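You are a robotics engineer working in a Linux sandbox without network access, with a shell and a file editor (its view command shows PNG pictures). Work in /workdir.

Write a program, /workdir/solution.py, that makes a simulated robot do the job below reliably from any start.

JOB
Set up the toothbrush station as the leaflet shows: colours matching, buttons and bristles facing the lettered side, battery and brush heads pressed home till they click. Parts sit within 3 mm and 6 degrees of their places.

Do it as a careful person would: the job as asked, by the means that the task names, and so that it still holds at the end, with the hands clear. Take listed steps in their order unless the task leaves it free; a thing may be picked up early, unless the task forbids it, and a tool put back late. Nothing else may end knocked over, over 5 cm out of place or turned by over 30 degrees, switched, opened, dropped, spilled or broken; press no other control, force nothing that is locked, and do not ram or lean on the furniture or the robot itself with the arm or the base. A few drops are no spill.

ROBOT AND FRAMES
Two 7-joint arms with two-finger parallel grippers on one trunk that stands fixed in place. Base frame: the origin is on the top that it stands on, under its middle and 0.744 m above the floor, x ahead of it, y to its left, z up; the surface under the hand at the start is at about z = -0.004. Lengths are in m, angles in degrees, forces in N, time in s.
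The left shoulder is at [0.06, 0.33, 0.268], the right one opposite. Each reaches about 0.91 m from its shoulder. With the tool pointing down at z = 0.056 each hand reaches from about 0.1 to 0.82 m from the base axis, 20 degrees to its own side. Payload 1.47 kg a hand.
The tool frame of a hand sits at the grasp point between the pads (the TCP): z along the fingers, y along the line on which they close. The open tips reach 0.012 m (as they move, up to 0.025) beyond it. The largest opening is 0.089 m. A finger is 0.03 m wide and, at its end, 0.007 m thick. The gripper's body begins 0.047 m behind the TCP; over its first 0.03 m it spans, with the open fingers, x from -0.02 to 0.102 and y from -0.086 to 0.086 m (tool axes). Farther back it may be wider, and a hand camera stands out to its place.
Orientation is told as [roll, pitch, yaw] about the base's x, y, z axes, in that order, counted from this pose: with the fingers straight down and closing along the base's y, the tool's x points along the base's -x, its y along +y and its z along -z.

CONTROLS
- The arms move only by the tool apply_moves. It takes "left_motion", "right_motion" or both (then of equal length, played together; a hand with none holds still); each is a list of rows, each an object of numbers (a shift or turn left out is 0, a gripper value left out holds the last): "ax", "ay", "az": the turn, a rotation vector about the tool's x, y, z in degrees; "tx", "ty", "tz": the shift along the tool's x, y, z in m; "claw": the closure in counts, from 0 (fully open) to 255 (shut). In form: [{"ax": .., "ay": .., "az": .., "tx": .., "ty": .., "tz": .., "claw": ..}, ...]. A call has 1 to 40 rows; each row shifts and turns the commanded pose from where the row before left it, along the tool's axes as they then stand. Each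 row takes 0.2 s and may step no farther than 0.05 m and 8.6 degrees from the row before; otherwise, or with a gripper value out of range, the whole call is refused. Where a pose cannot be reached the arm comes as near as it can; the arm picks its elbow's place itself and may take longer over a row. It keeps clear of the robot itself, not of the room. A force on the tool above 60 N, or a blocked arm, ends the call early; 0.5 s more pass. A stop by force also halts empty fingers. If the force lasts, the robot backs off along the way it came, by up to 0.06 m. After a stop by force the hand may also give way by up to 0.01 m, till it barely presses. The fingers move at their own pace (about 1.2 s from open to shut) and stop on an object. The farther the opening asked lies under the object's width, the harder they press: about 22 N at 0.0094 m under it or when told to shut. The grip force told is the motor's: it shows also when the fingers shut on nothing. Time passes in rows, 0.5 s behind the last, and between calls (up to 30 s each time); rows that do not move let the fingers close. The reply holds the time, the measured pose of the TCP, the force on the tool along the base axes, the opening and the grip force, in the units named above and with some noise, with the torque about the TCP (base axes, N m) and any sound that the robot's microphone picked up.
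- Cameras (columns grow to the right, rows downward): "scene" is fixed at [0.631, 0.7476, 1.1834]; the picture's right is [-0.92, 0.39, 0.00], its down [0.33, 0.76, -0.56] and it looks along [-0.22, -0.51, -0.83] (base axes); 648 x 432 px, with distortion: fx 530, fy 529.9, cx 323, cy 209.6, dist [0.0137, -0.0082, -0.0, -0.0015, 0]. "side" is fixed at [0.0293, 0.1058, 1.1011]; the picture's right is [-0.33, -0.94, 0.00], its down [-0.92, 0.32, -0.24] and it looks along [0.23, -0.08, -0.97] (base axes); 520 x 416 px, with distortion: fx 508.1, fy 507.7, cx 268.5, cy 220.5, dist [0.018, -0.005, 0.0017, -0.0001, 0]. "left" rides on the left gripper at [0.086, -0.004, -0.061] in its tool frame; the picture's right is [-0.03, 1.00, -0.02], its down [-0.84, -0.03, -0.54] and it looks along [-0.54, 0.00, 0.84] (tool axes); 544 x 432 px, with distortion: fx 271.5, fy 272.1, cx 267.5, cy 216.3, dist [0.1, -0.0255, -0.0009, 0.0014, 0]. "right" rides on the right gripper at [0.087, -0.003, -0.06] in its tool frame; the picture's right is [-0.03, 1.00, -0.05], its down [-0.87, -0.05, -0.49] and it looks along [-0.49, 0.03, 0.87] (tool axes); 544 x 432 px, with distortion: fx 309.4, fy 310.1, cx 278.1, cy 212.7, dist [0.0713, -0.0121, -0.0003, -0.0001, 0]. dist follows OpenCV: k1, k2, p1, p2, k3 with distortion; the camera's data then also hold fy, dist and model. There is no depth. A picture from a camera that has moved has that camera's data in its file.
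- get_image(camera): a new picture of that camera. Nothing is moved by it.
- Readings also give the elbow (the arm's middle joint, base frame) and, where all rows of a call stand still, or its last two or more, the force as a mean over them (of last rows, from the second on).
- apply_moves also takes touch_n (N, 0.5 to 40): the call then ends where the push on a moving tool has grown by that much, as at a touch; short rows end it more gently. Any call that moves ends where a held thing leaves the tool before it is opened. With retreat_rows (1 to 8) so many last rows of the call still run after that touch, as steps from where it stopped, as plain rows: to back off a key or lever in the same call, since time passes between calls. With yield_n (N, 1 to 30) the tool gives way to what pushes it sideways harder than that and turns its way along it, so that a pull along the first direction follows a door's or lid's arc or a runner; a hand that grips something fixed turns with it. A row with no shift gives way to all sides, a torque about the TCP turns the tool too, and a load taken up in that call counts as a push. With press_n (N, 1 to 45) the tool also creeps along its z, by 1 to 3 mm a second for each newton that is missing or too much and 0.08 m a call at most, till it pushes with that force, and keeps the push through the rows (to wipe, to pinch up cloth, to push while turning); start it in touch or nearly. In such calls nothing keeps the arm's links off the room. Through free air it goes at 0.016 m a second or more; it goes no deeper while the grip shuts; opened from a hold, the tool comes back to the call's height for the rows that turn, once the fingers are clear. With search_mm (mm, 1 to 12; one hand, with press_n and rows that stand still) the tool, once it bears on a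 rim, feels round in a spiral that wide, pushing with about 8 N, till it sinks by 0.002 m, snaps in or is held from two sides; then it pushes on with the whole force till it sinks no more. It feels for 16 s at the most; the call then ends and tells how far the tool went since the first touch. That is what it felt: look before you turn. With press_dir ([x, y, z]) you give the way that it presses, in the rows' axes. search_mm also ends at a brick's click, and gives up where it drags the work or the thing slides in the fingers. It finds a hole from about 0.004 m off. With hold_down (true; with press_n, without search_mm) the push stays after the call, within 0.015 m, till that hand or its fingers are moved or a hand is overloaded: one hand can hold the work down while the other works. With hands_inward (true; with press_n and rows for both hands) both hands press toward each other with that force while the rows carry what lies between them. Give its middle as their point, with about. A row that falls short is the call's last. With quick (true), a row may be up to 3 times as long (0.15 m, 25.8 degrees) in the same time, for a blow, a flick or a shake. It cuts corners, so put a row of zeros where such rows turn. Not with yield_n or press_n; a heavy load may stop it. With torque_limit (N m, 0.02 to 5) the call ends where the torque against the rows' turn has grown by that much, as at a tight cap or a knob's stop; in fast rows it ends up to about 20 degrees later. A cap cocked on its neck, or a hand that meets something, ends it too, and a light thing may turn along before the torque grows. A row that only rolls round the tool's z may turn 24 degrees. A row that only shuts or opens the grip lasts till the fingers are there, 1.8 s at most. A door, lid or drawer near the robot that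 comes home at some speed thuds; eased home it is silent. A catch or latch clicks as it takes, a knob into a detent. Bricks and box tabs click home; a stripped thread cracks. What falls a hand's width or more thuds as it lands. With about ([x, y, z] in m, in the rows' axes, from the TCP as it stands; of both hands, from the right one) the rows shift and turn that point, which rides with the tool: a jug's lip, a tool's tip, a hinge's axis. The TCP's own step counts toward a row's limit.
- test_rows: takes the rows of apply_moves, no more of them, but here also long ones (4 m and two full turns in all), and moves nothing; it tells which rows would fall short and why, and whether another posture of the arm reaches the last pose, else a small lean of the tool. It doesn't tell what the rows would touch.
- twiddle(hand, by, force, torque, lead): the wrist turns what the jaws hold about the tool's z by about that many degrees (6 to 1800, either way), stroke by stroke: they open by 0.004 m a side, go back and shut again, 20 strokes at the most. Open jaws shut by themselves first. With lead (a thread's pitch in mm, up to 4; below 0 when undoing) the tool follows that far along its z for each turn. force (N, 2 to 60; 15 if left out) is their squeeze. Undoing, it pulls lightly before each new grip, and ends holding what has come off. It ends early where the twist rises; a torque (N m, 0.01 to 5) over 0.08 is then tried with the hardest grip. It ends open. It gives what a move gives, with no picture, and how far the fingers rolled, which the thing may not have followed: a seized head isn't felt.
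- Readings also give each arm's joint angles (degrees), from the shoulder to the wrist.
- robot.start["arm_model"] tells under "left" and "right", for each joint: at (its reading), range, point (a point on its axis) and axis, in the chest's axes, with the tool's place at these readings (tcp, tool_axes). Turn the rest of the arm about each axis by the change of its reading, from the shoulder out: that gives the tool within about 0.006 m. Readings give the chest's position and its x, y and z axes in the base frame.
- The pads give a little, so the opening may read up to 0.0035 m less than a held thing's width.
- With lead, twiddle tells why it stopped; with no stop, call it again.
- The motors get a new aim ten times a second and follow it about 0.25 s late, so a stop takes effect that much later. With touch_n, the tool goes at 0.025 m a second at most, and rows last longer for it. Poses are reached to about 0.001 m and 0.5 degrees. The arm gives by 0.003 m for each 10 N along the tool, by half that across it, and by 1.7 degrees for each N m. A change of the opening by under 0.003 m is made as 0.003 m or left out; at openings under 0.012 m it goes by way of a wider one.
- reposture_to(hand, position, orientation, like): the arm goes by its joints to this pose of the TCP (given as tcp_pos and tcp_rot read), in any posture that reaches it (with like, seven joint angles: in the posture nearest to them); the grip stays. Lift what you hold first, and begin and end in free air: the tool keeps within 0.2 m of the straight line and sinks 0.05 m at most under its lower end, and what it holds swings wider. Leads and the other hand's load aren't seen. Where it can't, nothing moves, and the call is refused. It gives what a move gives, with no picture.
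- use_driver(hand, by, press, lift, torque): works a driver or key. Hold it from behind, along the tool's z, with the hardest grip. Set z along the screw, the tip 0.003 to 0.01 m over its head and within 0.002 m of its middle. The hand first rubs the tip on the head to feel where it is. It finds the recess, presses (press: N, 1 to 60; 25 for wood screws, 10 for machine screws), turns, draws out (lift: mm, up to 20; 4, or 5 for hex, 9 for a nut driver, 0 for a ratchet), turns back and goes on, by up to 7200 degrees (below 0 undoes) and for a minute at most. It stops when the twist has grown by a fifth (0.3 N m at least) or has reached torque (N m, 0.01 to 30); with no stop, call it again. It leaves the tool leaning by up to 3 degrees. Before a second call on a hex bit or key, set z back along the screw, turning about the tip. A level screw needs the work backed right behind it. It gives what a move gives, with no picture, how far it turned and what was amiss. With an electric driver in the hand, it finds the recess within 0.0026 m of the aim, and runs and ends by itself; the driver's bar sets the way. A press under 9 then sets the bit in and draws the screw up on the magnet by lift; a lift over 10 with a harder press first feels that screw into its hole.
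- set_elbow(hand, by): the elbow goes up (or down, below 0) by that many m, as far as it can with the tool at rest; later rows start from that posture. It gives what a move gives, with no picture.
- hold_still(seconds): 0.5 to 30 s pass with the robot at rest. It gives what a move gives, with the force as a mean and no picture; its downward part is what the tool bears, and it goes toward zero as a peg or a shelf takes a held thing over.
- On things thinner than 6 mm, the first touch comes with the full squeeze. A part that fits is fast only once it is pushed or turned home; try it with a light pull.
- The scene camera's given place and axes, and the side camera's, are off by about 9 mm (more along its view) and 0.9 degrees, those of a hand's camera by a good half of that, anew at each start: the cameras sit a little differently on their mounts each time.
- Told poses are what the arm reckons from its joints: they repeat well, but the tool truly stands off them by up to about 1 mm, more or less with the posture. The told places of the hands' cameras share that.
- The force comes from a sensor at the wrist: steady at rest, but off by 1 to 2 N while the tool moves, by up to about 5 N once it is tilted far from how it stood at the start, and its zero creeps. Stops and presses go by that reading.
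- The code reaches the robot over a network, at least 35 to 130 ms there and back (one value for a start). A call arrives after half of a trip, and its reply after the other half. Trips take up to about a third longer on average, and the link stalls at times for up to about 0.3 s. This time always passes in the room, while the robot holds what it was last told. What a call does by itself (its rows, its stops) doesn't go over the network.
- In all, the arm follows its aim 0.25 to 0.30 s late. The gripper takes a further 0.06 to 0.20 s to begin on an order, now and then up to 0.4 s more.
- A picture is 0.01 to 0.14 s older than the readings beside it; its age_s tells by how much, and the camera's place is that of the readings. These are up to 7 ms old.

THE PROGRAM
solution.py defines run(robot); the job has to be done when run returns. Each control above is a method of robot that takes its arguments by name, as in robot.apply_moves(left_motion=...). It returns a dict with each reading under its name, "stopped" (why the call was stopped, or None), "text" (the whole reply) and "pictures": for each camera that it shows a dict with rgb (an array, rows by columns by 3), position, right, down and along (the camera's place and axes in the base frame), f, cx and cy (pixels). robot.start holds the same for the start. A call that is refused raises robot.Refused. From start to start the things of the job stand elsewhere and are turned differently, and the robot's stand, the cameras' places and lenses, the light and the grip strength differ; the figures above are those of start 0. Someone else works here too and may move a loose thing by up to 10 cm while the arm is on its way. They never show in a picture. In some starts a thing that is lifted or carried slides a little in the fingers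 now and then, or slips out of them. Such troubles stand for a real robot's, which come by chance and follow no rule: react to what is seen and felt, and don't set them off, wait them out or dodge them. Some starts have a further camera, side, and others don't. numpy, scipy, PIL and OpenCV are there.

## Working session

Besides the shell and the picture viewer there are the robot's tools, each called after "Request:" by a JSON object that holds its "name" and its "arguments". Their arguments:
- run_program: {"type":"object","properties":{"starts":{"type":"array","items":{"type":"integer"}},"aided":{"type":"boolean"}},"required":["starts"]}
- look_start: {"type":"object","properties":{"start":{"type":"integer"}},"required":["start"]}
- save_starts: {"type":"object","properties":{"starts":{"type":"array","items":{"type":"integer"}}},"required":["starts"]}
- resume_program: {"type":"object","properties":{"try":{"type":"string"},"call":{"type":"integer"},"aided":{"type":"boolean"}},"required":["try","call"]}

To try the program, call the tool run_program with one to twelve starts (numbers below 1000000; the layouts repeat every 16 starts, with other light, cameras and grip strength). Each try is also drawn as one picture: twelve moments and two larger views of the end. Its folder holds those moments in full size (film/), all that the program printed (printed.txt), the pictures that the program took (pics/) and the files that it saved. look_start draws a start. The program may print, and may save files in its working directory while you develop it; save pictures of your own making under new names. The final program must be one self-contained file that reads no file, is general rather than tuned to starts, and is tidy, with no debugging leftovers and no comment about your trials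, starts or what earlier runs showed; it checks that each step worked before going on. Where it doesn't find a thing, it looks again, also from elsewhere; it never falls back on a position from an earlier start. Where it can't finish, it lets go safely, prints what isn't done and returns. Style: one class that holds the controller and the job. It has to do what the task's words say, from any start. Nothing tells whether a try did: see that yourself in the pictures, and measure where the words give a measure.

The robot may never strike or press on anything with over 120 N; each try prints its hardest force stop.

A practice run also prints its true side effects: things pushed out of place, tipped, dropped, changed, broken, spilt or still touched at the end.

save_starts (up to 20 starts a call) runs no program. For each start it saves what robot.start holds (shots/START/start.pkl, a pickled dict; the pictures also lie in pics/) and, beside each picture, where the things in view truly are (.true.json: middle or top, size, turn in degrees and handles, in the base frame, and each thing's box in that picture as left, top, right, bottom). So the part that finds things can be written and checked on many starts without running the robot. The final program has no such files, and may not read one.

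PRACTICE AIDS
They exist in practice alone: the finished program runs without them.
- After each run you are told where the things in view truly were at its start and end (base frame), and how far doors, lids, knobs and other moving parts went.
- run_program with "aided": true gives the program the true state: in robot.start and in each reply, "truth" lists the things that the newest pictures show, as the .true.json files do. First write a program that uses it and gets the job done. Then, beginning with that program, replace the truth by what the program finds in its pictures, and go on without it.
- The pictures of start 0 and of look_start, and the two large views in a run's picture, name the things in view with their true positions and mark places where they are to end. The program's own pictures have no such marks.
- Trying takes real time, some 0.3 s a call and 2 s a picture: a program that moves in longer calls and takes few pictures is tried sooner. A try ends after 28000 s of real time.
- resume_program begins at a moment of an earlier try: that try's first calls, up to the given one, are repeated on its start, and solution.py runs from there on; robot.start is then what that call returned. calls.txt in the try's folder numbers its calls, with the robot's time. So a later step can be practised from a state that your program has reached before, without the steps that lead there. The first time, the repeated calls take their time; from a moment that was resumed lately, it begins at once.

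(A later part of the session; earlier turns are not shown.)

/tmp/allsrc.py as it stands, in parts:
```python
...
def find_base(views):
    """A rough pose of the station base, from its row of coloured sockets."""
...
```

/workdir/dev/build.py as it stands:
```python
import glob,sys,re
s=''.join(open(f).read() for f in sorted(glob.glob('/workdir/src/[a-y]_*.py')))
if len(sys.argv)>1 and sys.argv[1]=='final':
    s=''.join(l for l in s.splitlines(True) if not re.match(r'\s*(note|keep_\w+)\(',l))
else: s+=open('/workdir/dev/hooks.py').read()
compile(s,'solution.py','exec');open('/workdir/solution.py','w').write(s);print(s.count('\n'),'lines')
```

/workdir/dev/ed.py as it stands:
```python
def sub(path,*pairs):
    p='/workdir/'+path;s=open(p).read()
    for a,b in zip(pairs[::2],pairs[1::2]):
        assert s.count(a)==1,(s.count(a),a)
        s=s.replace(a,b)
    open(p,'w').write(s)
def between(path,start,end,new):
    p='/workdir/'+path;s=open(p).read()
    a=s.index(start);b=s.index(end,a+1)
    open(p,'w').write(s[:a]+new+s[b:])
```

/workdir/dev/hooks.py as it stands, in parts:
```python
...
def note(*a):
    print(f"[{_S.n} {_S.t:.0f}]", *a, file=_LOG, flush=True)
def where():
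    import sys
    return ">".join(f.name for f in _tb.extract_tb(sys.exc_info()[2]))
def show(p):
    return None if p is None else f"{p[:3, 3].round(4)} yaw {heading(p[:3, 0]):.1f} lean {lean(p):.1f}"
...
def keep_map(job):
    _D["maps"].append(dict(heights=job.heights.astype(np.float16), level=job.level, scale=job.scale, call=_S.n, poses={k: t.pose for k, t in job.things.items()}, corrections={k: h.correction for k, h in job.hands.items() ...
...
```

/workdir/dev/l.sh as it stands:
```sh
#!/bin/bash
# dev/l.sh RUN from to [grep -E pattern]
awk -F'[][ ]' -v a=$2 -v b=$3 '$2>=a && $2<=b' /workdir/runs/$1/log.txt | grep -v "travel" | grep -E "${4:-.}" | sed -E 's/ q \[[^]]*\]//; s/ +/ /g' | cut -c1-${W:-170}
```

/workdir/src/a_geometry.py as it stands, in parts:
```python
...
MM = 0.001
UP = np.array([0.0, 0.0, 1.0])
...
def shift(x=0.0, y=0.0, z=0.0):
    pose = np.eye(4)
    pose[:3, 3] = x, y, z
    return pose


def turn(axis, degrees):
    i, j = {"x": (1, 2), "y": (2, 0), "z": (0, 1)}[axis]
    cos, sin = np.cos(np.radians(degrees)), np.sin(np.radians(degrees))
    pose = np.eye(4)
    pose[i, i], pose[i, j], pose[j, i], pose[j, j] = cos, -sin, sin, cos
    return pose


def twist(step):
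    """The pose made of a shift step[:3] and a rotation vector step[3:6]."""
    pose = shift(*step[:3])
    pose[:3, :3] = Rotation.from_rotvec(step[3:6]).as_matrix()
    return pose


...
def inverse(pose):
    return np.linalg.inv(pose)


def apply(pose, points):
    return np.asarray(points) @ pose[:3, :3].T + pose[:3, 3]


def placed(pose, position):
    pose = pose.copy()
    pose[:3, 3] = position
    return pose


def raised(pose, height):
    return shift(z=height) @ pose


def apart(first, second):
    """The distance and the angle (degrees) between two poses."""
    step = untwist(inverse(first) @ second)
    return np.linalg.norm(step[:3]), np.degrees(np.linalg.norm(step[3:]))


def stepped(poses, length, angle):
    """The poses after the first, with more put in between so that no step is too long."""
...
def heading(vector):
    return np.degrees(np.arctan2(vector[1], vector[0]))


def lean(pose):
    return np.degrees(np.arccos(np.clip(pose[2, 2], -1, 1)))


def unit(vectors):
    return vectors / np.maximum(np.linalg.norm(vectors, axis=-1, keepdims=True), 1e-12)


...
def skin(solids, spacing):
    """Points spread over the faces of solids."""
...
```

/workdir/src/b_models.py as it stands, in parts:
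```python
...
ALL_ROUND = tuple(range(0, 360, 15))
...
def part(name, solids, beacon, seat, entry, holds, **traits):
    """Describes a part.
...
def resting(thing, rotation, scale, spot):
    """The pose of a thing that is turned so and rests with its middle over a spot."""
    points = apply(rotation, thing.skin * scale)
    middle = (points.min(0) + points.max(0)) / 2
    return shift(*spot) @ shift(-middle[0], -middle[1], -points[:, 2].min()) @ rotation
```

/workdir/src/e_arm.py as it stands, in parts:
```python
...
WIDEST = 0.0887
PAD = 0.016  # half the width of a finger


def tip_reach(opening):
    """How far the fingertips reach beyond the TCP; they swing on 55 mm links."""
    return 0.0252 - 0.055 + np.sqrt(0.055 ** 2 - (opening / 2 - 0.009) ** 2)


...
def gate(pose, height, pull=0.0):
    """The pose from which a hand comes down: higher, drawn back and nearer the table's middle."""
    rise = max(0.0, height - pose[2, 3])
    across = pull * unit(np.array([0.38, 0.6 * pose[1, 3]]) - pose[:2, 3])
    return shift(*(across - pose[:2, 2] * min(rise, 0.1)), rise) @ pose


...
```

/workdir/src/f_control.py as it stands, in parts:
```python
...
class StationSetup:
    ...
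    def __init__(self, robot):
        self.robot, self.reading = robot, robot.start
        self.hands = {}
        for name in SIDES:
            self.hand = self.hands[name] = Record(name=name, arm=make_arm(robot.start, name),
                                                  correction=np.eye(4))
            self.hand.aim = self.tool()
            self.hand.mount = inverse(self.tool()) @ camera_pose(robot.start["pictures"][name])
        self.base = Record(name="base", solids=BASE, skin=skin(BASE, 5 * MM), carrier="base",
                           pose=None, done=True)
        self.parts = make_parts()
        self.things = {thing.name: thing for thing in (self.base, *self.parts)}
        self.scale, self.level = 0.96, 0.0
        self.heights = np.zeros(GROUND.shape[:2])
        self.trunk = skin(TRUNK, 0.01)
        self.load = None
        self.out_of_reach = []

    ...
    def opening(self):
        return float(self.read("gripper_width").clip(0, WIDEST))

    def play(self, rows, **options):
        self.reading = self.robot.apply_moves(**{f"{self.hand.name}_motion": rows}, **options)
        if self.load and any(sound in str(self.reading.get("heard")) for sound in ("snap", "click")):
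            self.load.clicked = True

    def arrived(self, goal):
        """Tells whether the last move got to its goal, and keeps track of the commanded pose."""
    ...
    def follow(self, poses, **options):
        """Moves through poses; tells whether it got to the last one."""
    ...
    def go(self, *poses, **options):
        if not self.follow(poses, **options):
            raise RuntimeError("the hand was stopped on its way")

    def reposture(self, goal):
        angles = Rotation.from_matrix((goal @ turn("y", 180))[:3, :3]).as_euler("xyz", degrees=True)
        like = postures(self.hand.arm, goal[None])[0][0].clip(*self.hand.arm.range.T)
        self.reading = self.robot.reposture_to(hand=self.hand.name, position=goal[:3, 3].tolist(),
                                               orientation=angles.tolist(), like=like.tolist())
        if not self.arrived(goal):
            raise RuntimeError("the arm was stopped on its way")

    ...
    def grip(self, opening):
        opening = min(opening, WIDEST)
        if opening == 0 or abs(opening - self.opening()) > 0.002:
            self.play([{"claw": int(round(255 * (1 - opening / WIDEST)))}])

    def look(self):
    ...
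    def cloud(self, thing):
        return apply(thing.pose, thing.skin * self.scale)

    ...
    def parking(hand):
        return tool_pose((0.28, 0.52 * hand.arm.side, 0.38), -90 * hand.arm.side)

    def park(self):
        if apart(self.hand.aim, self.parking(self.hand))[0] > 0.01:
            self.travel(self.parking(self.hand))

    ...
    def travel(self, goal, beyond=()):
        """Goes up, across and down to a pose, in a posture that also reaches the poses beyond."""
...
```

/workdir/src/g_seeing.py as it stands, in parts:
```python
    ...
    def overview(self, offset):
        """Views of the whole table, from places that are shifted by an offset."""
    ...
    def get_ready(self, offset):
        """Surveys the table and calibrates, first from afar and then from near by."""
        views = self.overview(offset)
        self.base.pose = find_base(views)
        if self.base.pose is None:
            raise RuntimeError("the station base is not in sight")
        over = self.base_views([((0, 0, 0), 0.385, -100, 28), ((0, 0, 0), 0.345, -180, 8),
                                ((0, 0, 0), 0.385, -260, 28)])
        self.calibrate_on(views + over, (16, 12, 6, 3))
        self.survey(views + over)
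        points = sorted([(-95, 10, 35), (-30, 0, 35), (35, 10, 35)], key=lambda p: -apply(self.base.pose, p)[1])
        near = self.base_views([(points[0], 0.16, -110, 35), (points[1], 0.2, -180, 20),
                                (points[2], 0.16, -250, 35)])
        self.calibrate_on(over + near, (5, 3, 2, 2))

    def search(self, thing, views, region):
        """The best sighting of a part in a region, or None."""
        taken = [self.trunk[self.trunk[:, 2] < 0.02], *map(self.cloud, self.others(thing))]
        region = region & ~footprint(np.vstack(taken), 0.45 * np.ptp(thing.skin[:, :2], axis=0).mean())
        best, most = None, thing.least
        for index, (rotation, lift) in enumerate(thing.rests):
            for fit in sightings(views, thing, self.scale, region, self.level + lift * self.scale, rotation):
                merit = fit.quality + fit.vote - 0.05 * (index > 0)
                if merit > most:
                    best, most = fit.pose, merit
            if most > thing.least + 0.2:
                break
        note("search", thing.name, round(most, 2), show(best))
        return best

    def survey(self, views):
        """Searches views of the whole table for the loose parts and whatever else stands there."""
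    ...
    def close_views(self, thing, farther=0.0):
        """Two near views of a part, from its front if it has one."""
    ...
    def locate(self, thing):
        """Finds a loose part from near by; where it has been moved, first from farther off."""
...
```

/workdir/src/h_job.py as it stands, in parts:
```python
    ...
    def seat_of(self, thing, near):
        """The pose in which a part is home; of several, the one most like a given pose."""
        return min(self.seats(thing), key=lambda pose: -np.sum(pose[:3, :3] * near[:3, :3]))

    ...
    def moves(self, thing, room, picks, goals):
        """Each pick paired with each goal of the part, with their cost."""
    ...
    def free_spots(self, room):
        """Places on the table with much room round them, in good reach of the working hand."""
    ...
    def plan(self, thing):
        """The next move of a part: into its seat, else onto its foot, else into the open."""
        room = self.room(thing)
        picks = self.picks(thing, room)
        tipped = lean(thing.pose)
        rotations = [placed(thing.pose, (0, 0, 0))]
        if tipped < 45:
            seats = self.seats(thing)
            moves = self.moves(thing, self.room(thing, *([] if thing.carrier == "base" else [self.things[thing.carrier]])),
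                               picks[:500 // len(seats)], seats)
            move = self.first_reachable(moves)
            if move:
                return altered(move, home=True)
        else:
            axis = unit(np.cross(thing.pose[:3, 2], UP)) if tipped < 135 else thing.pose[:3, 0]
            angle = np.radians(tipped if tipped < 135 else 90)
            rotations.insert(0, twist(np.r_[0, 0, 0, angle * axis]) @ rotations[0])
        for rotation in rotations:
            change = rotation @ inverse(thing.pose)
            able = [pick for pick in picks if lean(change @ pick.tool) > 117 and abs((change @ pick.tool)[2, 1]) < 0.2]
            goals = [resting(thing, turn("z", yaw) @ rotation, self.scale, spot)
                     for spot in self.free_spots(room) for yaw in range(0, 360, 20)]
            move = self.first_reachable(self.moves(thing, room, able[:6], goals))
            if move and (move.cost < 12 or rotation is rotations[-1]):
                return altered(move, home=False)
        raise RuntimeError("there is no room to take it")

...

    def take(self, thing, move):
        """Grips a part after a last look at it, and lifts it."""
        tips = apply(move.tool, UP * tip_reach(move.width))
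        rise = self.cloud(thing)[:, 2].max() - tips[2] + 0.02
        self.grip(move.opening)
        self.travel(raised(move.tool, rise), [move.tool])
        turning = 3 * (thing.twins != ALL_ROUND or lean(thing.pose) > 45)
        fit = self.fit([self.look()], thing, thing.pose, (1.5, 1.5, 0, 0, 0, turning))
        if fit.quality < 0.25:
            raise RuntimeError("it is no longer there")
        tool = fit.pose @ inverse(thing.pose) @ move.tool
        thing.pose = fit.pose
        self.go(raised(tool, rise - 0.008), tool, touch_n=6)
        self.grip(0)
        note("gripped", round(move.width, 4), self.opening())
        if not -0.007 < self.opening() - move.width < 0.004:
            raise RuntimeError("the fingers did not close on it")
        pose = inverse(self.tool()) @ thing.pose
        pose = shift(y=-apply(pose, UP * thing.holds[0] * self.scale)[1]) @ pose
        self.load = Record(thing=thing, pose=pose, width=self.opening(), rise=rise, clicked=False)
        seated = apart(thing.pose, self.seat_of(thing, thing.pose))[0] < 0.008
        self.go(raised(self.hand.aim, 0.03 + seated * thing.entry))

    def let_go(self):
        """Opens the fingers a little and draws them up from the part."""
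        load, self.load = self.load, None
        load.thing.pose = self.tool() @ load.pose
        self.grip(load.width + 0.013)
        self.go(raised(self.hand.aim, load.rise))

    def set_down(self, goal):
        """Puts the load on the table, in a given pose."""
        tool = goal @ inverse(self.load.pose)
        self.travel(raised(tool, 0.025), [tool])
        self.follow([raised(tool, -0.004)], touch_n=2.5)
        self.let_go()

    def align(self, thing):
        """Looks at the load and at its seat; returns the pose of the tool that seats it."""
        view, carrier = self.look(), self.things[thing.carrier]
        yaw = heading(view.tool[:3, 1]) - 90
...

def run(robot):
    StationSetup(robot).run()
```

```bash
cd /workdir/dev && python - <<'E'
from ed import *
sub('src/f_control.py','''        if self.load and any(sound in str(self.reading.get("heard")) for sound in ("snap", "click")):
            self.load.clicked = True
''','''        self.clicked |= any(sound in str(self.reading.get("heard")) for sound in ("snap", "click"))
''','''        self.load = None
        self.out_of_reach''','''        self.load, self.clicked, self.trouble = None, False, None
        self.out_of_reach''')
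sub('src/e_arm.py','PAD = 0.016  # half the width of a finger\n','PAD = 0.016  # half the width of a finger\nGIVE = 0.0003  # how far the arm yields to a newton\n')
sub('src/g_seeing.py','''    def search(self''','''    def refit(self, views, thing, spread, starts=()):
        """Corrects the pose of the base or of a seated part, and of all that it carries."""
        fit = max((self.fit(views, thing, pose, spread) for pose in (thing.pose, *starts)
                   if pose is not None), key=lambda fit: fit.quality)
        if fit.quality > 0.25:
            change = fit.pose @ inverse(thing.pose)
            for other in self.things.values():
                if other.done and thing.name in (other.name, other.carrier, self.things[other.carrier].carrier):
                    other.pose = change @ other.pose

    def search(self''')
between('src/h_job.py','    def take(','def run(robot)','''    def take(self, thing, move):
        """Grips a part after a last look at it, and lifts it."""
        tips = apply(move.tool, UP * tip_reach(move.width))
        rise = self.cloud(thing)[:, 2].max() - tips[2] + 0.02
        self.grip(move.opening)
        self.travel(raised(move.tool, rise), [move.tool])
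        turning = 3 * (thing.twins != ALL_ROUND or lean(thing.pose) > 45)
        fit = self.fit([self.look()], thing, thing.pose, (1.5, 1.5, 0, 0, 0, turning))
        if fit.quality < 0.3:
            raise RuntimeError("it is no longer there")
        tool = fit.pose @ inverse(thing.pose) @ move.tool
        thing.pose = fit.pose
        self.go(raised(tool, rise - 0.008), tool, touch_n=6)
        self.grip(0)
        note("gripped", round(move.width, 4), self.opening(), "view", self.look().index)
        if not -0.007 < self.opening() - move.width < 0.004:
            raise RuntimeError("the fingers did not close on it")
        pose = inverse(placed(tool, self.tool()[:3, 3])) @ thing.pose
        pose = shift(y=-apply(pose, UP * thing.holds[0] * self.scale)[1]) @ pose
        self.load = Record(thing=thing, pose=pose, width=self.opening(), rise=rise)
        seated = apart(thing.pose, self.seat_of(thing, thing.pose))[0] < 0.008
        self.go(raised(self.hand.aim, 0.03 + seated * thing.entry))

    def let_go(self):
        """Opens the fingers a little and draws them up from the part."""
        load, self.load = self.load, None
        load.thing.pose = self.tool() @ load.pose
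        self.grip(load.width + 0.013)
        self.go(raised(self.hand.aim, load.rise))

    def set_down(self, goal):
        """Puts the load on the table, in a given pose."""
        tool = goal @ inverse(self.load.pose)
        self.travel(raised(tool, 0.025), [tool])
        self.watch_load(self.look())
        tool = goal @ inverse(self.load.pose)
        self.go(raised(tool, 0.012))
        self.lower(raised(tool, -0.005), 2.5)
        self.let_go()

    def lower(self, goal, force):
        """Goes slowly toward a pose, until it bears with a force, and eases off."""
        self.follow(stepped([self.hand.aim, goal], 0.002, 1), touch_n=force)
        if not self.reading["stopped"] and self.tool()[2, 3] - goal[2, 3] > 0.002:
            self.hand.aim = goal
            self.follow([self.tool()])

    def watch_load(self, view):
        """Sees how the load sits in the fingers, where it may have slid."""
        load, yaw = self.load, heading(view.tool[:3, 1]) - 90
        pads = apply(inverse(load.pose), UP * 0.015)
        rolls = 3 * (load.thing.spins == ALL_ROUND != load.thing.twins)
        firm, slid = (self.fit([view], load.thing, view.tool @ load.pose, spread, pads, yaw)
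                      for spread in ((1, 0.7, 0, 0, 1, rolls), (3, 0.7, 4, 0, 4, rolls)))
        fit = slid if slid.quality > firm.quality + 0.07 else firm
        if fit.quality > 0.15:
            load.pose = inverse(view.tool) @ fit.pose

    def align(self, thing):
        """Looks at the load and at its seat; returns the pose of the tool that seats it."""
        view, carrier = self.look(), self.things[thing.carrier]
        self.watch_load(view)
        spread = (2, 2, 0, 0, 0, 0.5) if carrier is self.base else (1, 1, 0, 0, 0, 0)
        under = self.fit([view], carrier, carrier.pose, spread, thing.seat * self.scale)
        if under.quality < 0.22 and under.share > 0.1:
            raise RuntimeError("its seat has moved")
        carrier.pose = under.pose
        return self.seat_of(thing, view.tool @ self.load.pose) @ inverse(self.load.pose)

    def feel_round(self):
        """Bears lightly on a rim and feels round for the way in."""
        self.play([{"tx": 0.0}] * 8, press_n=8, search_mm=3, press_dir=(-self.hand.aim[2, :3]).tolist())
        self.arrived(self.tool())

    def press_home(self, tool):
        """Presses down toward a pose, ever harder, till something clicks."""
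        for force in (14, 27, 40, 40):
            if not self.clicked:
                self.lower(raised(placed(tool, [*self.hand.aim[:2, 3], tool[2, 3]]), -0.004 - GIVE * force), force)
                note("PRESS", force, self.clicked, ((self.tool() - tool)[:3, 3] * 1000).round(1))

    def press_on_top(self, thing):
        """Presses a part home with the shut fingertips."""
        top = apply(self.seat_of(thing, thing.pose), UP * thing.skin[:, 2].max() * self.scale)
        tool = placed(self.hand.aim, top) @ shift(z=-tip_reach(0))
        self.go(raised(tool, 0.03))
        self.grip(0)
        self.press_home(tool)
        self.go(raised(tool, 0.03))

    def insert(self, thing, goal):
        """Brings the load over its seat, lowers it in and presses it home if it has to click."""
        depth = thing.entry * self.scale
        hover, inside = depth + 0.011, 0.7 * depth if thing.clicks else 0.0035
        tool = goal @ inverse(self.load.pose)
        self.travel(raised(tool, hover), [tool])
        self.clicked = False
        for index, nudge in enumerate((0, 1.2, -1.2, 0, 2.5, -2.5)):
            tool = self.align(thing)
            if apart(raised(tool, hover), self.tool())[0] > 0.0025:
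                self.go(raised(tool, hover))
                tool = self.align(thing)
            tool = shift(*nudge * MM * np.cross(tool[:3, 1], UP)) @ tool
            self.go(raised(tool, depth + 0.005))
            note("HOVER", thing.name, self.look().index, ((self.tool() - tool)[:3, 3] * 1000).round(1), show(self.tool() @ self.load.pose))
            self.lower(raised(tool, -0.003), 3)
            note("GAP", thing.name, ((self.tool() - tool)[:3, 3] * 1000).round(1))
            if self.tool()[2, 3] - tool[2, 3] > inside and (thing.carrier == "base" or index > 2):
                self.feel_round()
                note("GAP2", thing.name, ((self.tool() - tool)[:3, 3] * 1000).round(1), self.clicked)
            if self.tool()[2, 3] - tool[2, 3] <= inside or self.clicked:
                break
            self.go(raised(self.hand.aim, 0.008), raised(tool, hover))
        else:
            raise RuntimeError("it does not go in")
        if thing.clicks:
            self.press_home(tool)
        self.let_go()
        if thing.clicks and not self.clicked:
            self.press_on_top(thing)

    def sits_right(self, thing):
        """Looks whether a part is in its seat and turned the right way."""
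        thing.pose = self.seat_of(thing, thing.pose)
        views = self.close_views(thing)
        self.refit(views, self.base, (2, 2, 0, 0, 0, 0.5))
        thing.done = True
        if thing.carrier != "base":
            self.refit(views, self.things[thing.carrier], (1, 1, 0, 0, 0, 3))
        fit = self.fit(views, thing, self.seat_of(thing, thing.pose),
                       (1.5, 1.5, 2, 1, 1, 6 * (thing.twins != ALL_ROUND)))
        thing.pose = fit.pose
        off, turned = apart(fit.pose, self.seat_of(thing, fit.pose))
        note("CHECK", thing.name, round(fit.quality, 2), ((fit.pose - self.seat_of(thing, fit.pose))[:3, 3] * 1000).round(1), round(turned, 1))
        return fit.quality > 0.25

    # ------------------------------------------------------------ the job

    def free_hand(self):
        """After a step has gone wrong: puts any load down in the open and lifts the hand."""
        if self.load:
            self.go(raised(self.hand.aim, 0.04))
            thing, room = self.load.thing, self.room()
            thing.pose = self.hand.aim @ self.load.pose
            goals = [resting(thing, turn("z", yaw) @ squared(thing.pose), self.scale, spot)
                     for spot in self.free_spots(room) for yaw in range(0, 360, 20)]
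            hold = Record(tool=self.hand.aim, opening=WIDEST, width=self.load.width, cost=0)
            self.set_down(min(self.moves(thing, room, [hold], goals), key=lambda move: move.cost).goal)
        else:
            self.grip(self.opening() + 0.012)
            self.follow([raised(self.hand.aim, np.clip(0.25 - self.hand.aim[2, 3], 0.001, 0.06))])

    def move_on(self, thing, offset):
        """Finds a part and brings it one move nearer to its seat; tells whether it is home."""
        if thing.pose is None:
            views = self.overview(offset)
            self.refit(views, self.base, (6, 6, 0, 0, 0, 3), [find_base(views)])
            self.survey(views)
        if thing.pose is None:
            raise RuntimeError("it is not in sight")
        self.locate(thing)
        move = self.plan(thing)
        note("PLAN", thing.name, "home" if move.home else "aside", "cost", round(move.cost, 1), "pitch", move.pitch, "spin", round(move.spin), "open", round(move.opening, 3), show(move.goal))
        self.take(thing, move)
        if move.home:
            self.insert(thing, move.goal)
            thing.done = self.sits_right(thing)
        else:
            self.set_down(move.goal)
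        return thing.done

    def persist(self, step, *arguments):
        """Repeats a step till it succeeds, looking from other places each time."""
        for offset in (0, 0.04, -0.04, 0.02, -0.02, 0.06, -0.06):
            try:
                if self.trouble:
                    self.free_hand()
                    self.trouble = None
                if step(*arguments, offset):
                    return True
            except (RuntimeError, self.robot.Refused) as trouble:
                note("TROUBLE", [a.name for a in arguments], trouble, where())
                self.trouble = str(trouble)
        return False

    def run(self):
        for self.hand in self.hands.values():
            self.go(gate(self.hand.aim, 0.4))
            self.reposture(self.parking(self.hand))
        self.persist(self.get_ready)
        for thing in self.parts:
            self.persist(self.move_on, thing)
        self.park()


''')
sub('src/g_seeing.py','''(5, 3, 2, 2))
''','''(5, 3, 2, 2))
        keep_map(self)
        return True
''')
sub('src/a_geometry.py','def unit(vectors):','''def tipping(vector):
    """The shortest turn that makes a vector point up."""
    return twist(np.r_[0, 0, 0, unit(np.cross(vector, UP)) * np.arccos(np.clip(vector[2], -1, 1))])


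def squared(pose):
    """A pose's rotation, with its steepest axis made plumb."""
    axis = np.abs(pose[2, :3]).argmax()
    return tipping(pose[:3, axis] * np.sign(pose[2, axis])) @ placed(pose, (0, 0, 0))


def unit(vectors):''')
sub('src/h_job.py','''            axis = unit(np.cross(thing.pose[:3, 2], UP)) if tipped < 135 else thing.pose[:3, 0]
            angle = np.radians(tipped if tipped < 135 else 90)
            rotations.insert(0, twist(np.r_[0, 0, 0, angle * axis]) @ rotations[0])
''','''            rotations.insert(0, tipping(rotations[0][:3, 2 if tipped < 135 else 1]) @ rotations[0])
''','rotations = [placed(thing.pose, (0, 0, 0))]','rotations = [squared(thing.pose)]')
E
cd .. && python dev/build.py && cat > dev/s.sh <<'E'
#!/bin/bash
# condensed log of runs
for r in "$@"; do for d in /workdir/runs/$r; do echo "== $(basename $d)"; grep -E "${P:-GAP|PRESS|CHECK|TROUBLE|END|CRASH|Error|REFUSED|thud}" $d/log.txt | sed -E "s/^\[([0-9]+) [0-9]+\]/\1/; s/ +/ /g; s/\[ /[/g; s/ handle's head/-head/; s/persist>move_on>//; s/\. apply.*heard/heard/" | cut -c1-130 | tr '\n' '|'; echo; done; done
E
chmod +x dev/s.sh
```

```text
1602 lines
```

Request:
{"name": "run_program", "arguments": {"starts": [1,0,3,8], "aided": true}}

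```text
start 1: the program ran to its end; ended at 942 s after 591 calls; force stops 0; side effects: none; picture: runs/010_start1/film.png
truly, at the start (base frame, m): station base middle [0.22, 0.002, 0.019], turned -130.0 degrees; blue toothbrush handle middle [0.264, 0.232, 0.074], turned -93.0 degrees; blue brush collar middle [0.36, 0.269, 0.001], turned -157.0 degrees; pink toothbrush handle middle [0.391, 0.248, 0.074], turned -61.0 degrees; pink brush collar middle [0.287, 0.19, 0.001], turned 153.0 degrees; green toothbrush handle middle [0.427, 0.399, 0.074], turned -85.0 degrees; green brush collar middle [0.312, 0.286, 0.001], turned 109.0 degrees; floss box middle [0.397, -0.183, 0.019], turned -71.0 degrees; sand timer middle [0.444, -0.17, 0.035], turned -118.0 degrees; rinse cup middle [0.154, -0.212, 0.033], turned 168.0 degrees; brush head middle [0.332, -0.211, 0.045], turned -79.0 degrees; brush head middle [0.343, -0.271, 0.045], turned -72.0 degrees; brush head middle [0.358, -0.3, 0.045], turned -76.0 degrees; battery pack middle [0.453, -0.365, 0.008], turned -140.0 degrees; leaflet middle [0.563, 0.043, 0.125], turned -82.0 degrees; lid middle [0.64, 0.386, 0.111], turned -56.0 degrees
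truly, at the end (base frame, m): station base middle [0.219, 0.0, 0.019], turned -132.0 degrees; blue toothbrush handle middle [0.27, 0.094, 0.094], turned -130.0 degrees; blue brush collar middle [0.271, 0.094, 0.148], turned -49.0 degrees; pink toothbrush handle middle [0.233, 0.052, 0.094], turned -132.0 degrees; pink brush collar middle [0.233, 0.052, 0.148], turned 111.0 degrees; green toothbrush handle middle [0.196, 0.009, 0.094], turned -131.0 degrees; green brush collar middle [0.195, 0.009, 0.148], turned -149.0 degrees; floss box middle [0.222, -0.059, 0.039], turned -131.0 degrees; sand timer middle [0.178, -0.106, 0.055], turned -85.0 degrees; rinse cup middle [0.148, -0.05, 0.053], turned -144.0 degrees; brush head middle [0.194, 0.01, 0.191], turned -132.0 degrees; brush head middle [0.232, 0.053, 0.191], turned -131.0 degrees; brush head middle [0.269, 0.095, 0.191], turned -131.0 degrees; battery pack middle [0.3, 0.029, 0.035], turned -131.0 degrees; parts bin middle [0.348, 0.552, 0.062], turned -68.0 degrees; parts bin middle [0.418, -0.522, 0.062], turned -87.0 degrees

start 0: the program crashed; ended at 1156 s after 660 calls; force stops 0; side effects: none; picture: runs/010_start0/film.png
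truly, at the start (base frame, m): station base middle [0.304, 0.105, 0.018], turned 156.0 degrees; blue toothbrush handle middle [0.428, 0.335, 0.073], turned -89.0 degrees; blue brush collar middle [0.356, 0.303, 0.0], turned -144.0 degrees; pink toothbrush handle middle [0.3, 0.343, 0.073], turned -93.0 degrees; pink brush collar middle [0.397, 0.239, 0.0], turned -41.0 degrees; green toothbrush handle middle [0.364, 0.388, 0.073], turned -118.0 degrees; green brush collar middle [0.491, 0.422, 0.0], turned 120.0 degrees; floss box middle [0.554, -0.267, 0.018], turned 42.0 degrees; sand timer middle [0.5, 0.016, 0.034], turned -173.0 degrees; rinse cup middle [0.108, -0.197, 0.032], turned -134.0 degrees; brush head middle [0.357, -0.095, 0.044], turned -109.0 degrees; brush head middle [0.361, -0.162, 0.044], turned -73.0 degrees; brush head middle [0.346, -0.21, 0.044], turned -86.0 degrees; battery pack middle [0.351, -0.316, 0.007], turned 148.0 degrees; lid middle [0.73, -0.21, 0.263], turned -102.0 degrees; leaflet middle [0.663, 0.107, 0.127], turned -92.0 degrees
truly, at the end (base frame, m): station base middle [0.301, 0.098, 0.018], turned 153.0 degrees; blue toothbrush handle middle [0.404, 0.073, 0.093], turned 153.0 degrees; blue brush collar middle [0.404, 0.073, 0.148], turned -78.0 degrees; pink toothbrush handle middle [0.354, 0.098, 0.093], turned 153.0 degrees; pink brush collar middle [0.354, 0.097, 0.148], turned 44.0 degrees; green toothbrush handle middle [0.22, 0.121, 0.029], turned 61.0 degrees; green brush collar middle [0.491, 0.422, 0.0], turned 120.0 degrees; floss box middle [0.246, 0.08, 0.039], turned -26.0 degrees; sand timer middle [0.184, 0.1, 0.056], turned -111.0 degrees; rinse cup middle [0.142, 0.223, 0.02], turned -112.0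 degrees; brush head middle [0.357, -0.095, 0.044], turned -109.0 degrees; brush head middle [0.361, -0.162, 0.044], turned -73.0 degrees; brush head middle [0.346, -0.21, 0.044], turned -86.0 degrees; battery pack middle [0.351, 0.03, 0.04], turned -27.0 degrees; lid middle [0.695, 0.427, 0.103], turned -46.0 degrees; laundry pod tub middle [0.695, 0.427, 0.05], turned -46.0 degrees
Traceback (most recent call last):
  File "solution.py", line 1597, in run
    try: job.run()
         ~~~~~~~^^
  File "solution.py", line 1545, in run
    self.persist(self.move_on, thing)
    ~~~~~~~~~~~~^^^^^^^^^^^^^^^^^^^^^
  File "solution.py", line 1532, in persist
    if step(*arguments, offset):
       ~~~~^^^^^^^^^^^^^^^^^^^^
  File "solution.py", line 1515, in move_on
    move = self.plan(thing)
  File "solution.py", line 1334, in plan
    seats = self.seats(thing)
  File "solution.py", line 1283, in seats
    place = apply(self.things[thing.carrier].pose, thing.seat * self.scale)
  File "solution.py", line 55, in apply
    return np.asarray(points) @ pose[:3, :3].T + pose[:3, 3]
                                ~~~~^^^^^^^^
TypeError: 'NoneType' object is not subscriptable

start 3: the program ran to its end; ended at 2182 s after 1313 calls; force stops 0; side effects: none; picture: runs/010_start3/film.png
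truly, at the start (base frame, m): station base middle [0.329, 0.119, 0.018], turned -171.0 degrees; blue toothbrush handle middle [0.22, 0.324, 0.074], turned -36.0 degrees; blue brush collar middle [0.078, 0.188, 0.0], turned -51.0 degrees; pink toothbrush handle middle [0.356, 0.281, 0.074], turned -36.0 degrees; pink brush collar middle [0.09, 0.238, 0.0], turned -9.0 degrees; green toothbrush handle middle [0.267, 0.388, 0.074], turned -120.0 degrees; green brush collar middle [0.298, 0.256, 0.0], turned 178.0 degrees; floss box middle [0.438, -0.094, 0.018], turned -14.0 degrees; sand timer middle [0.111, 0.08, 0.035], turned -34.0 degrees; rinse cup middle [0.515, -0.148, 0.032], turned -153.0 degrees; brush head middle [0.336, -0.121, 0.045], turned -87.0 degrees; brush head middle [0.33, -0.158, 0.045], turned -91.0 degrees; brush head middle [0.336, -0.191, 0.045], turned -87.0 degrees; battery pack middle [0.231, -0.325, 0.007], turned 167.0 degrees; lid middle [0.685, -0.184, 0.263], turned -52.0 degrees; leaflet middle [0.625, 0.138, 0.132], turned -81.0 degrees
truly, at the end (base frame, m): station base middle [0.335, 0.125, 0.018], turned -169.0 degrees; blue toothbrush handle middle [0.434, 0.168, 0.095], turned -166.0 degrees; blue brush collar middle [0.435, 0.168, 0.15], turned -20.0 degrees; pink toothbrush handle middle [0.377, 0.157, 0.095], turned -169.0 degrees; pink brush collar middle [0.378, 0.158, 0.15], turned 174.0 degrees; green toothbrush handle middle [0.322, 0.146, 0.095], turned -169.0 degrees; green brush collar middle [0.322, 0.146, 0.15], turned 159.0 degrees; floss box middle [0.301, 0.076, 0.039], turned 11.0 degrees; sand timer middle [0.235, 0.065, 0.056], turned -9.0 degrees; rinse cup middle [0.247, 0.13, 0.053], turned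 -98.0 degrees; brush head middle [0.434, 0.17, 0.193], turned -170.0 degrees; brush head middle [0.501, -0.199, 0.035], turned -168.0 degrees; brush head middle [0.379, 0.158, 0.197], turned -169.0 degrees; battery pack middle [0.418, 0.098, 0.034], turned 10.0 degrees; parts bin middle [0.295, 0.658, 0.055], turned -87.0 degrees; parts bin middle [0.414, -0.422, 0.055], turned -87.0 degrees

start 8: the program ran to its end; ended at 1674 s after 952 calls; force stops 0; side effects: none; picture: runs/010_start8/film.png
truly, at the start (base frame, m): station base middle [0.195, 0.073, 0.022], turned 85.0 degrees; blue toothbrush handle middle [0.541, 0.309, 0.078], turned -93.0 degrees; blue brush collar middle [0.443, 0.306, 0.003], turned -16.0 degrees; pink toothbrush handle middle [0.355, 0.089, 0.078], turned -59.0 degrees; pink brush collar middle [0.455, 0.08, 0.003], turned 63.0 degrees; green toothbrush handle middle [0.508, 0.229, 0.078], turned -86.0 degrees; green brush collar middle [0.41, 0.311, 0.003], turned -53.0 degrees; floss box middle [0.368, -0.037, 0.022], turned 80.0 degrees; sand timer middle [0.19, -0.361, 0.038], turned 107.0 degrees; rinse cup middle [0.451, -0.322, 0.036], turned -141.0 degrees; brush head middle [0.334, -0.234, 0.049], turned -96.0 degrees; brush head middle [0.333, -0.283, 0.049], turned -104.0 degrees; brush head middle [0.341, -0.318, 0.049], turned -80.0 degrees; battery pack middle [0.393, -0.371, 0.01], turned -45.0 degrees; lid middle [0.676, -0.394, 0.266], turned -134.0 degrees; laundry detergent middle [0.676, -0.394, 0.141], turned -134.0 degrees
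truly, at the end (base frame, m): station base middle [0.195, 0.073, 0.022], turned 85.0 degrees; blue toothbrush handle middle [0.21, -0.036, 0.1], turned 82.0 degrees; blue brush collar middle [0.211, -0.035, 0.156], turned 99.0 degrees; pink toothbrush handle middle [0.216, 0.023, 0.1], turned 84.0 degrees; pink brush collar middle [0.216, 0.023, 0.156], turned -65.0 degrees; green toothbrush handle middle [0.221, 0.081, 0.1], turned 85.0 degrees; green brush collar middle [0.221, 0.081, 0.156], turned 3.0 degrees; floss box middle [0.157, 0.121, 0.043], turned -95.0 degrees; sand timer middle [0.165, 0.189, 0.06], turned 99.0 degrees; rinse cup middle [0.451, -0.322, 0.036], turned -141.0 degrees; brush head middle [0.223, 0.081, 0.2], turned 83.0 degrees; brush head middle [0.218, 0.022, 0.2], turned 83.0 degrees; brush head middle [0.212, -0.036, 0.2], turned 85.0 degrees; battery pack middle [0.393, -0.371, 0.01], turned -45.0 degrees; parts bin middle [0.353, -0.498, 0.061], turned -113.0 degrees; parts bin middle [0.455, 0.557, 0.061], turned -91.0 degrees
```

```bash
cd /workdir; dev/s.sh 010_start1 010_start0; grep -h calibration runs/010_*/log.txt | sed 's/array//g; s/  */ /g'
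```

```text
== 010_start1
136 GAP battery [0.2 -0.6 10. ]|137 GAP2 battery [-0.9 -4. -0.2] True|148 CHECK battery 0.79 [-1. 0.9 0.3] 2.0|170 GAP timer [0.4 0.6 -0.1]|179 CHECK timer 0.67 [-0.1 0.1 -1. ] 0.2|203 GAP floss [0.2 0.6 11.2]|204 GAP2 floss [-1.3 -1.4 0.3] False|213 CHECK floss 0.6 [-0.9 1.1 0.2] 1.9|235 GAP cup [0.3 0.5 -0. ]|246 CHECK cup 0.32 [-0.9 -1.2 0.5] 0.9|276 GAP blue handle [0.1 -0.6 0.4]|285 CHECK blue handle 0.65 [0.7 -0.3 -1.4] 1.7|309 GAP pink handle [0.1 -0.2 0.3]|318 CHECK pink handle 0.68 [0.7 -0.3 -0.8] 0.5|344 GAP green handle [-0.2 0.2 -0.1]|355 CHECK green handle 0.59 [-0.4 0.1 -0.9] 0.5|381 GAP blue collar [0.3 0. 2. ]|390 CHECK blue collar 0.9 [0.4 0.5 1.1] 0.1|412 GAP pink collar [0.6 -0.1 1.1]|421 CHECK pink collar 0.92 [0.2 0. 0.1] 0.1|437 TROUBLE ['green collar'] it slipped out of the fingers take>go>follow>arrived|464 GAP green collar [-0.3 -0.3 1. ]|473 CHECK green collar 0.86 [-0.2 -0. 0.4] 0.0|505 GAP blue-head [-0.3 -0.2 12.4]|507 PRESS 14 True [-0.2 1.5 1. ]|516 CHECK blue-head 0.77 [-0.1 0. 0.5] 3.7|539 GAP pink-head [0.5 0.3 8.1]|541 PRESS 14 True [0.1 1.4 0.3]|550 CHECK pink-head 0.74 [-0. 0.3 0.4] 2.6|576 GAP green-head [0.5 0.4 10.9]|578 PRESS 14 True [0.3 0.8 0.7]|589 CHECK green-head 0.8 [-0. 0.3 0.4] 3.0|591 END real 1092 cpu 251 undone []|
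== 010_start0
126 TROUBLE ['battery'] it is no longer there take|159 GAP battery [-0.3 -0.4 10.6]|160 GAP2 battery [1.9 1.6 7.1] False|167 GAP battery [0.4 0.4 10.8]|168 GAP2 battery [-0.2 1.7 6.8] False|175 GAP battery [0.5 -0.4 9.7]|176 GAP2 battery [0.7 -1.3 7.5] False|183 GAP battery [0.3 -0. 9.8]|184 GAP2 battery [0.7 -0.6 7.8] False|191 GAP battery [0.6 0.2 7.7]|192 GAP2 battery [1.2 0.1 4.8] False|193 PRESS 14 False [1. 0.7 2. ]|195 PRESS 27 False [0.1 1.9 0.1]|197 PRESS 40 False [0.9 3.1 -2.9]|199 PRESS 40 False [1. 3.3 -3.1]|204 PRESS 14 False [1. 3.4 9.3]|205 PRESS 27 False [3.4 8.5 5.8]|207 PRESS 40 False [7.1 14.7 0.8]|209 PRESS 40 False [8.7 18.5 -2.3]|217 CHECK battery 0.8 [1. 2.4 4.6] 1.9|241 GAP timer [-0.2 -0.2 -1.1]|250 CHECK timer 0.69 [0.3 -0.2 -1.2] 0.2|274 GAP floss [0.1 0.4 -1.5]|283 CHECK floss 0.58 [-0.2 -0.1 -1.5] 0.4|295 TROUBLE ['cup'] it is no longer there take|322 GAP cup [0.1 0.6 0.1]|331 CHECK cup 0.27 [-0.3 -1.9 0.3] 1.4|359 GAP blue handle [0. -0.2 0.1]|370 CHECK blue handle 0.7 [0.4 1. 0.2] 0.4|394 GAP pink handle [0.8 -0.4 0. ]|403 CHECK pink handle 0.68 [0.2 0.4 0.6] 1.1|424 TROUBLE ['green handle'] it slipped out of the fingers insert>travel>go>follow>arrived|448 TROUBLE ['green handle'] it is not in sight locate|479 TROUBLE ['green handle'] it is not in sight persist>move_on|510 TROUBLE ['green handle'] it is not in sight persist>move_on|539 TROUBLE ['green handle'] it is not in sight persist>move_on|570 TROUBLE ['green handle'] it is not in sight persist>move_on|582 REFUSED reposture_to it found no way there; nothing moved|582 TROUBLE ['green handle'] it found no way there; nothing moved overview>travel>reposture>call>call>_answer|606 GAP blue collar [0. -0.1 -1.5]|617 CHECK blue collar 0.91 [-0.3 -0.1 -1.1] 0.0|640 GAP pink collar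 [-0.5 -0.6 5.4]|645 GAP pink collar [-0.4 -0.1 -2.2]|654 CHECK pink collar 0.92 [-0.5 -0.1 -1.8] 0.0|660 CRASH Traceback (most recent call last):|TypeError: 'NoneType' object is not subscriptable|660 END real 1369 cpu 355 undone ['green handle', 'green collar', "blue-head", "pink handle's head", "green handle's head"]|
[60 81] calibration [ 0.304 0.1044 -0.0032] 156.2 0.9399 0.76 [([ -1.8, 5.2, -15.1, 0.7, -0.6, -0.6]), ([ 1.4, 0.1, 6.9, -0.1, -0.2, -0.3])]
[82 154] calibration [ 0.3037 0.1044 -0.0025] 156.6 0.9398 0.73 [([ -2.1, 3.6, -14.3, 0.4, -0.5, -0.9]), ([-0.8, -1.6, 7.3, -0.4, 0.2, -0.6])]
[60 76] calibration [ 0.221 0.0028 -0.003 ] -129.7 0.9392 0.72 [([ 2.9, -0.4, -6.5, 0.3, 0.1, 0.3]), ([-3. , 4.3, -5.1, -0.3, -0.5, -0.5])]
[84 147] calibration [ 0.2206 0.0026 -0.0021] -129.9 0.9405 0.68 [([ 2.7, -0.5, -7. , 0.2, 0.1, 0.4]), ([-3.4, 3.5, -5.7, -0.5, -0.5, -0.3])]
[60 79] calibration [ 0.3293 0.1199 -0.0032] -170.6 0.9549 0.73 [([-1.2, 4. , -7.4, 0.5, 0. , -0.4]), ([-0.2, 4.6, 2.9, 0.4, -0.3, 0.6])]
[82 143] calibration [ 0.329 0.1198 -0.0037] -170.7 0.9539 0.67 [([-2.5, 0.7, -5.7, 0. , 0.2, -0.3]), ([-1.1, 2.4, 4.3, 0.1, -0.2, 0.7])]
[60 76] calibration [ 0.1956 0.0736 -0.0026] 84.9 0.9765 0.77 [([-4.9, -5.2, -2. , -0. , 0.5, -0. ]), ([-5.9, -4.9, 4.6, 0.1, -0.2, 0. ])]
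[82 133] calibration [ 0.1953 0.0735 -0.001 ] 84.9 0.9793 0.72 [([-4.7, -5.5, -3.8, -0.2, 0.4, 0.1]), ([-6.6, -6. , 3.5, -0.2, -0.1, 0.1])]
```

```bash
cd /workdir && dev/l.sh 010_start0 418 426 "apply|repos|truth|PLAN"; dev/l.sh 010_start0 144 160 "fit|truth|HOVER|GAP|PLAN|grip";  dev/l.sh 010_start0 189 217 "apply|truth|HOVER" | sed 's/{.stopped.*/S/'
```

```text
[419 739] . apply l 3 {'touch_n': 6} [0.3645, 0.3868, 0.1231] [0.1, 0.0, -42.4] F [0.5, 0.1, 0.5] w 0.0431 
[420 740] . apply l 1 [0.3644, 0.3868, 0.1228] [0.1, 0.0, -42.4] F [0.5, 0.1, 0.3] w 0.0217 
[422 741] . apply l 1 [0.365, 0.3866, 0.1529] [0.1, 0.0, -42.4] F [0.7, 0.3, 0.1] w 0.0189 
[424 747] . apply l 20 [0.3079, 0.118, 0.1914] [1.3, 0.3, -131.4] F [-0.2, 1.2, 26.4] w 0.0099 
[425 749] . apply l 1 [0.3081, 0.1175, 0.1912] [1.1, 0.3, -131.5] F [0.7, 0.4, 0.5] w 0.0217 
[426 750] . apply l 2 [0.3049, 0.1224, 0.2359] [0.3, 0.0, -131.5] F [0.8, 0.1, 0.3] w 0.0217 
[147 251] fit 4 battery [32] q 0.61 sh 1.00 d [ 0.9 1.5 -0. ] [0. 0. 1.9] [ 0.4908 -0.3533 -0.0025] yaw -12.9 lean 0.0
[150 255] gripped 0.0658 0.0663 view 33
[154 262] truth battery pack [0.355, 0.033, 0.053] -25.0 0
[154 262] fit 5 battery [34] q 0.77 sh 0.66 d [ 0.9 -0.3 -0.1] [ 2.7 -0. -0. ] [0.3567 0.0352 0.0381] yaw -23.1 lean 2.8
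[154 262] fit 6 battery [34] q 0.83 sh 0.69 d [-1. -2.7 -0.7] [-0.1 0. 0. ] [0.3548 0.0328 0.0375] yaw -23.1 lean 0.1
[154 262] fit 7 base [34] q 0.49 sh 0.38 d [-0.1 0.6 -0. ] [ 0. -0. -0.] [ 0.3036 0.105 -0.0025] yaw 156.5 lean 0.0
[156 263] truth battery pack [0.354, 0.035, 0.054] -26.0 3
[156 263] fit 8 battery [35] q 0.83 sh 0.67 d [-0.4 -0.8 0. ] [-0.3 -0. 0. ] [0.3555 0.0364 0.039 ] yaw -23.5 lean 0.5
[156 263] fit 9 battery [35] q 0.84 sh 0.68 d [-0.1 -0.3 0.1] [ 0.2 0. -0. ] [0.3559 0.0369 0.0391] yaw -23.6 lean 0.1
[156 263] fit 10 base [35] q 0.45 sh 0.37 d [ 0.2 -0.1 0. ] [ 0. -0. -0.] [ 0.3038 0.105 -0.0025] yaw 156.5 lean 0.0
[158 264] truth battery pack [0.355, 0.036, 0.048] -26.0 2
[158 264] HOVER battery 36 [-0.3 -0.3 14.3] [0.3559 0.0367 0.0325] yaw -23.5 lean 0.1
[159 265] GAP battery [-0.3 -0.4 10.6]
[160 283] GAP2 battery [1.9 1.6 7.1] False
[189 351] . apply r 1 [0.3574, 0.0415, 0.0678] [0.2, -30.8, -115.4] F [-0.6, 0.2, -0.7] w 0.066 
[190 351] truth battery pack [0.352, 0.029, 0.051] -26.0 6
[190 351] HOVER battery 48 [ 0.3 -0.6 15.2] [0.3515 0.0277 0.0333] yaw -25.3 lean 0.2
[191 353] . apply r 9 {'touch_n': 3} [0.3577, 0.0423, 0.0603] [0.2, -30.8, -115.4] F [-0.5, 0.5, 0.4] w 0.066 S
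[192 370] . apply r 8 {'press_n': 8, 'search_mm': 3} [0.3583, 0.0422, 0.0574] [0.0, -31.6, -117.6] F [0.2, -3.2, 8.6] w 0.0657 {'the right tool went since the first touch
[193 372] . apply r 7 {'touch_n': 14} [0.3581, 0.0428, 0.0546] [0.5, -31.0, -116.9] F [1.5, -0.7, 1.0] w 0.0657 S
[194 374] . apply r 8 {'touch_n': 27} [0.3581, 0.044, 0.0524] [0.1, -31.2, -115.5] F [-3.8, -5.8, 25.9] w 0.0663 
[195 375] . apply r 1 [0.3572, 0.044, 0.0527] [-0.2, -31.0, -114.9] F [2.5, 0.2, 0.9] w 0.0663 
[196 378] . apply r 8 {'touch_n': 40} [0.3581, 0.0452, 0.0493] [-0.1, -31.2, -115.2] F [-4.0, -6.5, 29.0] w 0.066 
[197 378] . apply r 1 [0.358, 0.0452, 0.0497] [0.0, -30.8, -115.1] F [3.2, 1.6, 0.6] w 0.066 
[198 380] . apply r 7 {'touch_n': 40} [0.3581, 0.0454, 0.0493] [0.0, -31.5, -115.1] F [-5.2, -8.4, 29.8] w 0.066 
[199 381] . apply r 1 [0.3581, 0.0454, 0.0495] [0.1, -31.3, -115.1] F [2.8, 1.1, 0.6] w 0.066 
[200 382] . apply r 1 [0.3567, 0.0447, 0.0487] [-0.5, -31.8, -114.3] F [-0.3, 0.4, 0.0] w 0.079 
[201 383] . apply r 1 [0.3565, 0.0448, 0.0861] [-0.4, -31.7, -114.3] F [-0.4, 0.5, -0.1] w 0.0787 
[202 384] . apply r 1 [0.3566, 0.0416, 0.1008] [-0.3, -31.7, -114.3] F [-0.5, 0.2, -0.3] w 0.0787 
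[203 386] . apply r 1 [0.3567, 0.0418, 0.1008] [-0.3, -31.7, -114.3] F [-0.7, 0.1, -0.3] w 0.0 
[204 389] . apply r 20 {'touch_n': 14} [0.3585, 0.0455, 0.0803] [-0.3, -31.2, -114.3] F [-0.6, 0.6, 0.4] w 0.0 S
[205 392] . apply r 11 {'touch_n': 27} [0.3609, 0.0506, 0.0768] [-0.2, -31.2, -114.7] F [-0.6, 0.4, 2.8] w 0.0 S
[206 395] . apply r 11 {'touch_n': 40} [0.3643, 0.0567, 0.0711] [0.0, -31.1, -114.8] F [-2.2, 1.0, 32.8] w 0.0 
[207 396] . apply r 1 [0.3646, 0.0568, 0.0718] [0.0, -31.0, -114.8] F [0.5, 2.2, 2.6] w 0.0 
[208 398] . apply r 9 {'touch_n': 40} [0.3662, 0.0606, 0.0686] [0.1, -31.4, -114.8] F [-2.8, 0.1, 30.5] w 0.0 
[209 399] . apply r 1 [0.3662, 0.0606, 0.0687] [0.1, -31.3, -114.9] F [0.5, 2.4, 3.3] w 0.0 
[210 400] . apply r 1 [0.3571, 0.0407, 0.0989] [0.1, -31.3, -114.8] F [-0.1, 0.2, -0.4] w 0.0 
[211 402] . apply r 1 [0.3574, 0.0411, 0.0994] [0.1, -31.2, -114.8] F [-0.3, 0.6, -0.1] w 0.0887 
[213 407] . apply r 6 [0.3547, 0.0334, 0.1222] [0.0, -7.2, -114.7] F [-0.2, 0.6, -0.2] w 0.0887 
[214 407] truth station base [0.301, 0.098, 0.018] 153.0 0
[214 407] truth battery pack [0.351, 0.03, 0.04] -27.0 10
[216 412] . apply r 10 [0.3563, 0.0295, 0.1225] [0.0, -6.9, -174.9] F [-0.2, 0.4, 0.0] w 0.0887 
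```

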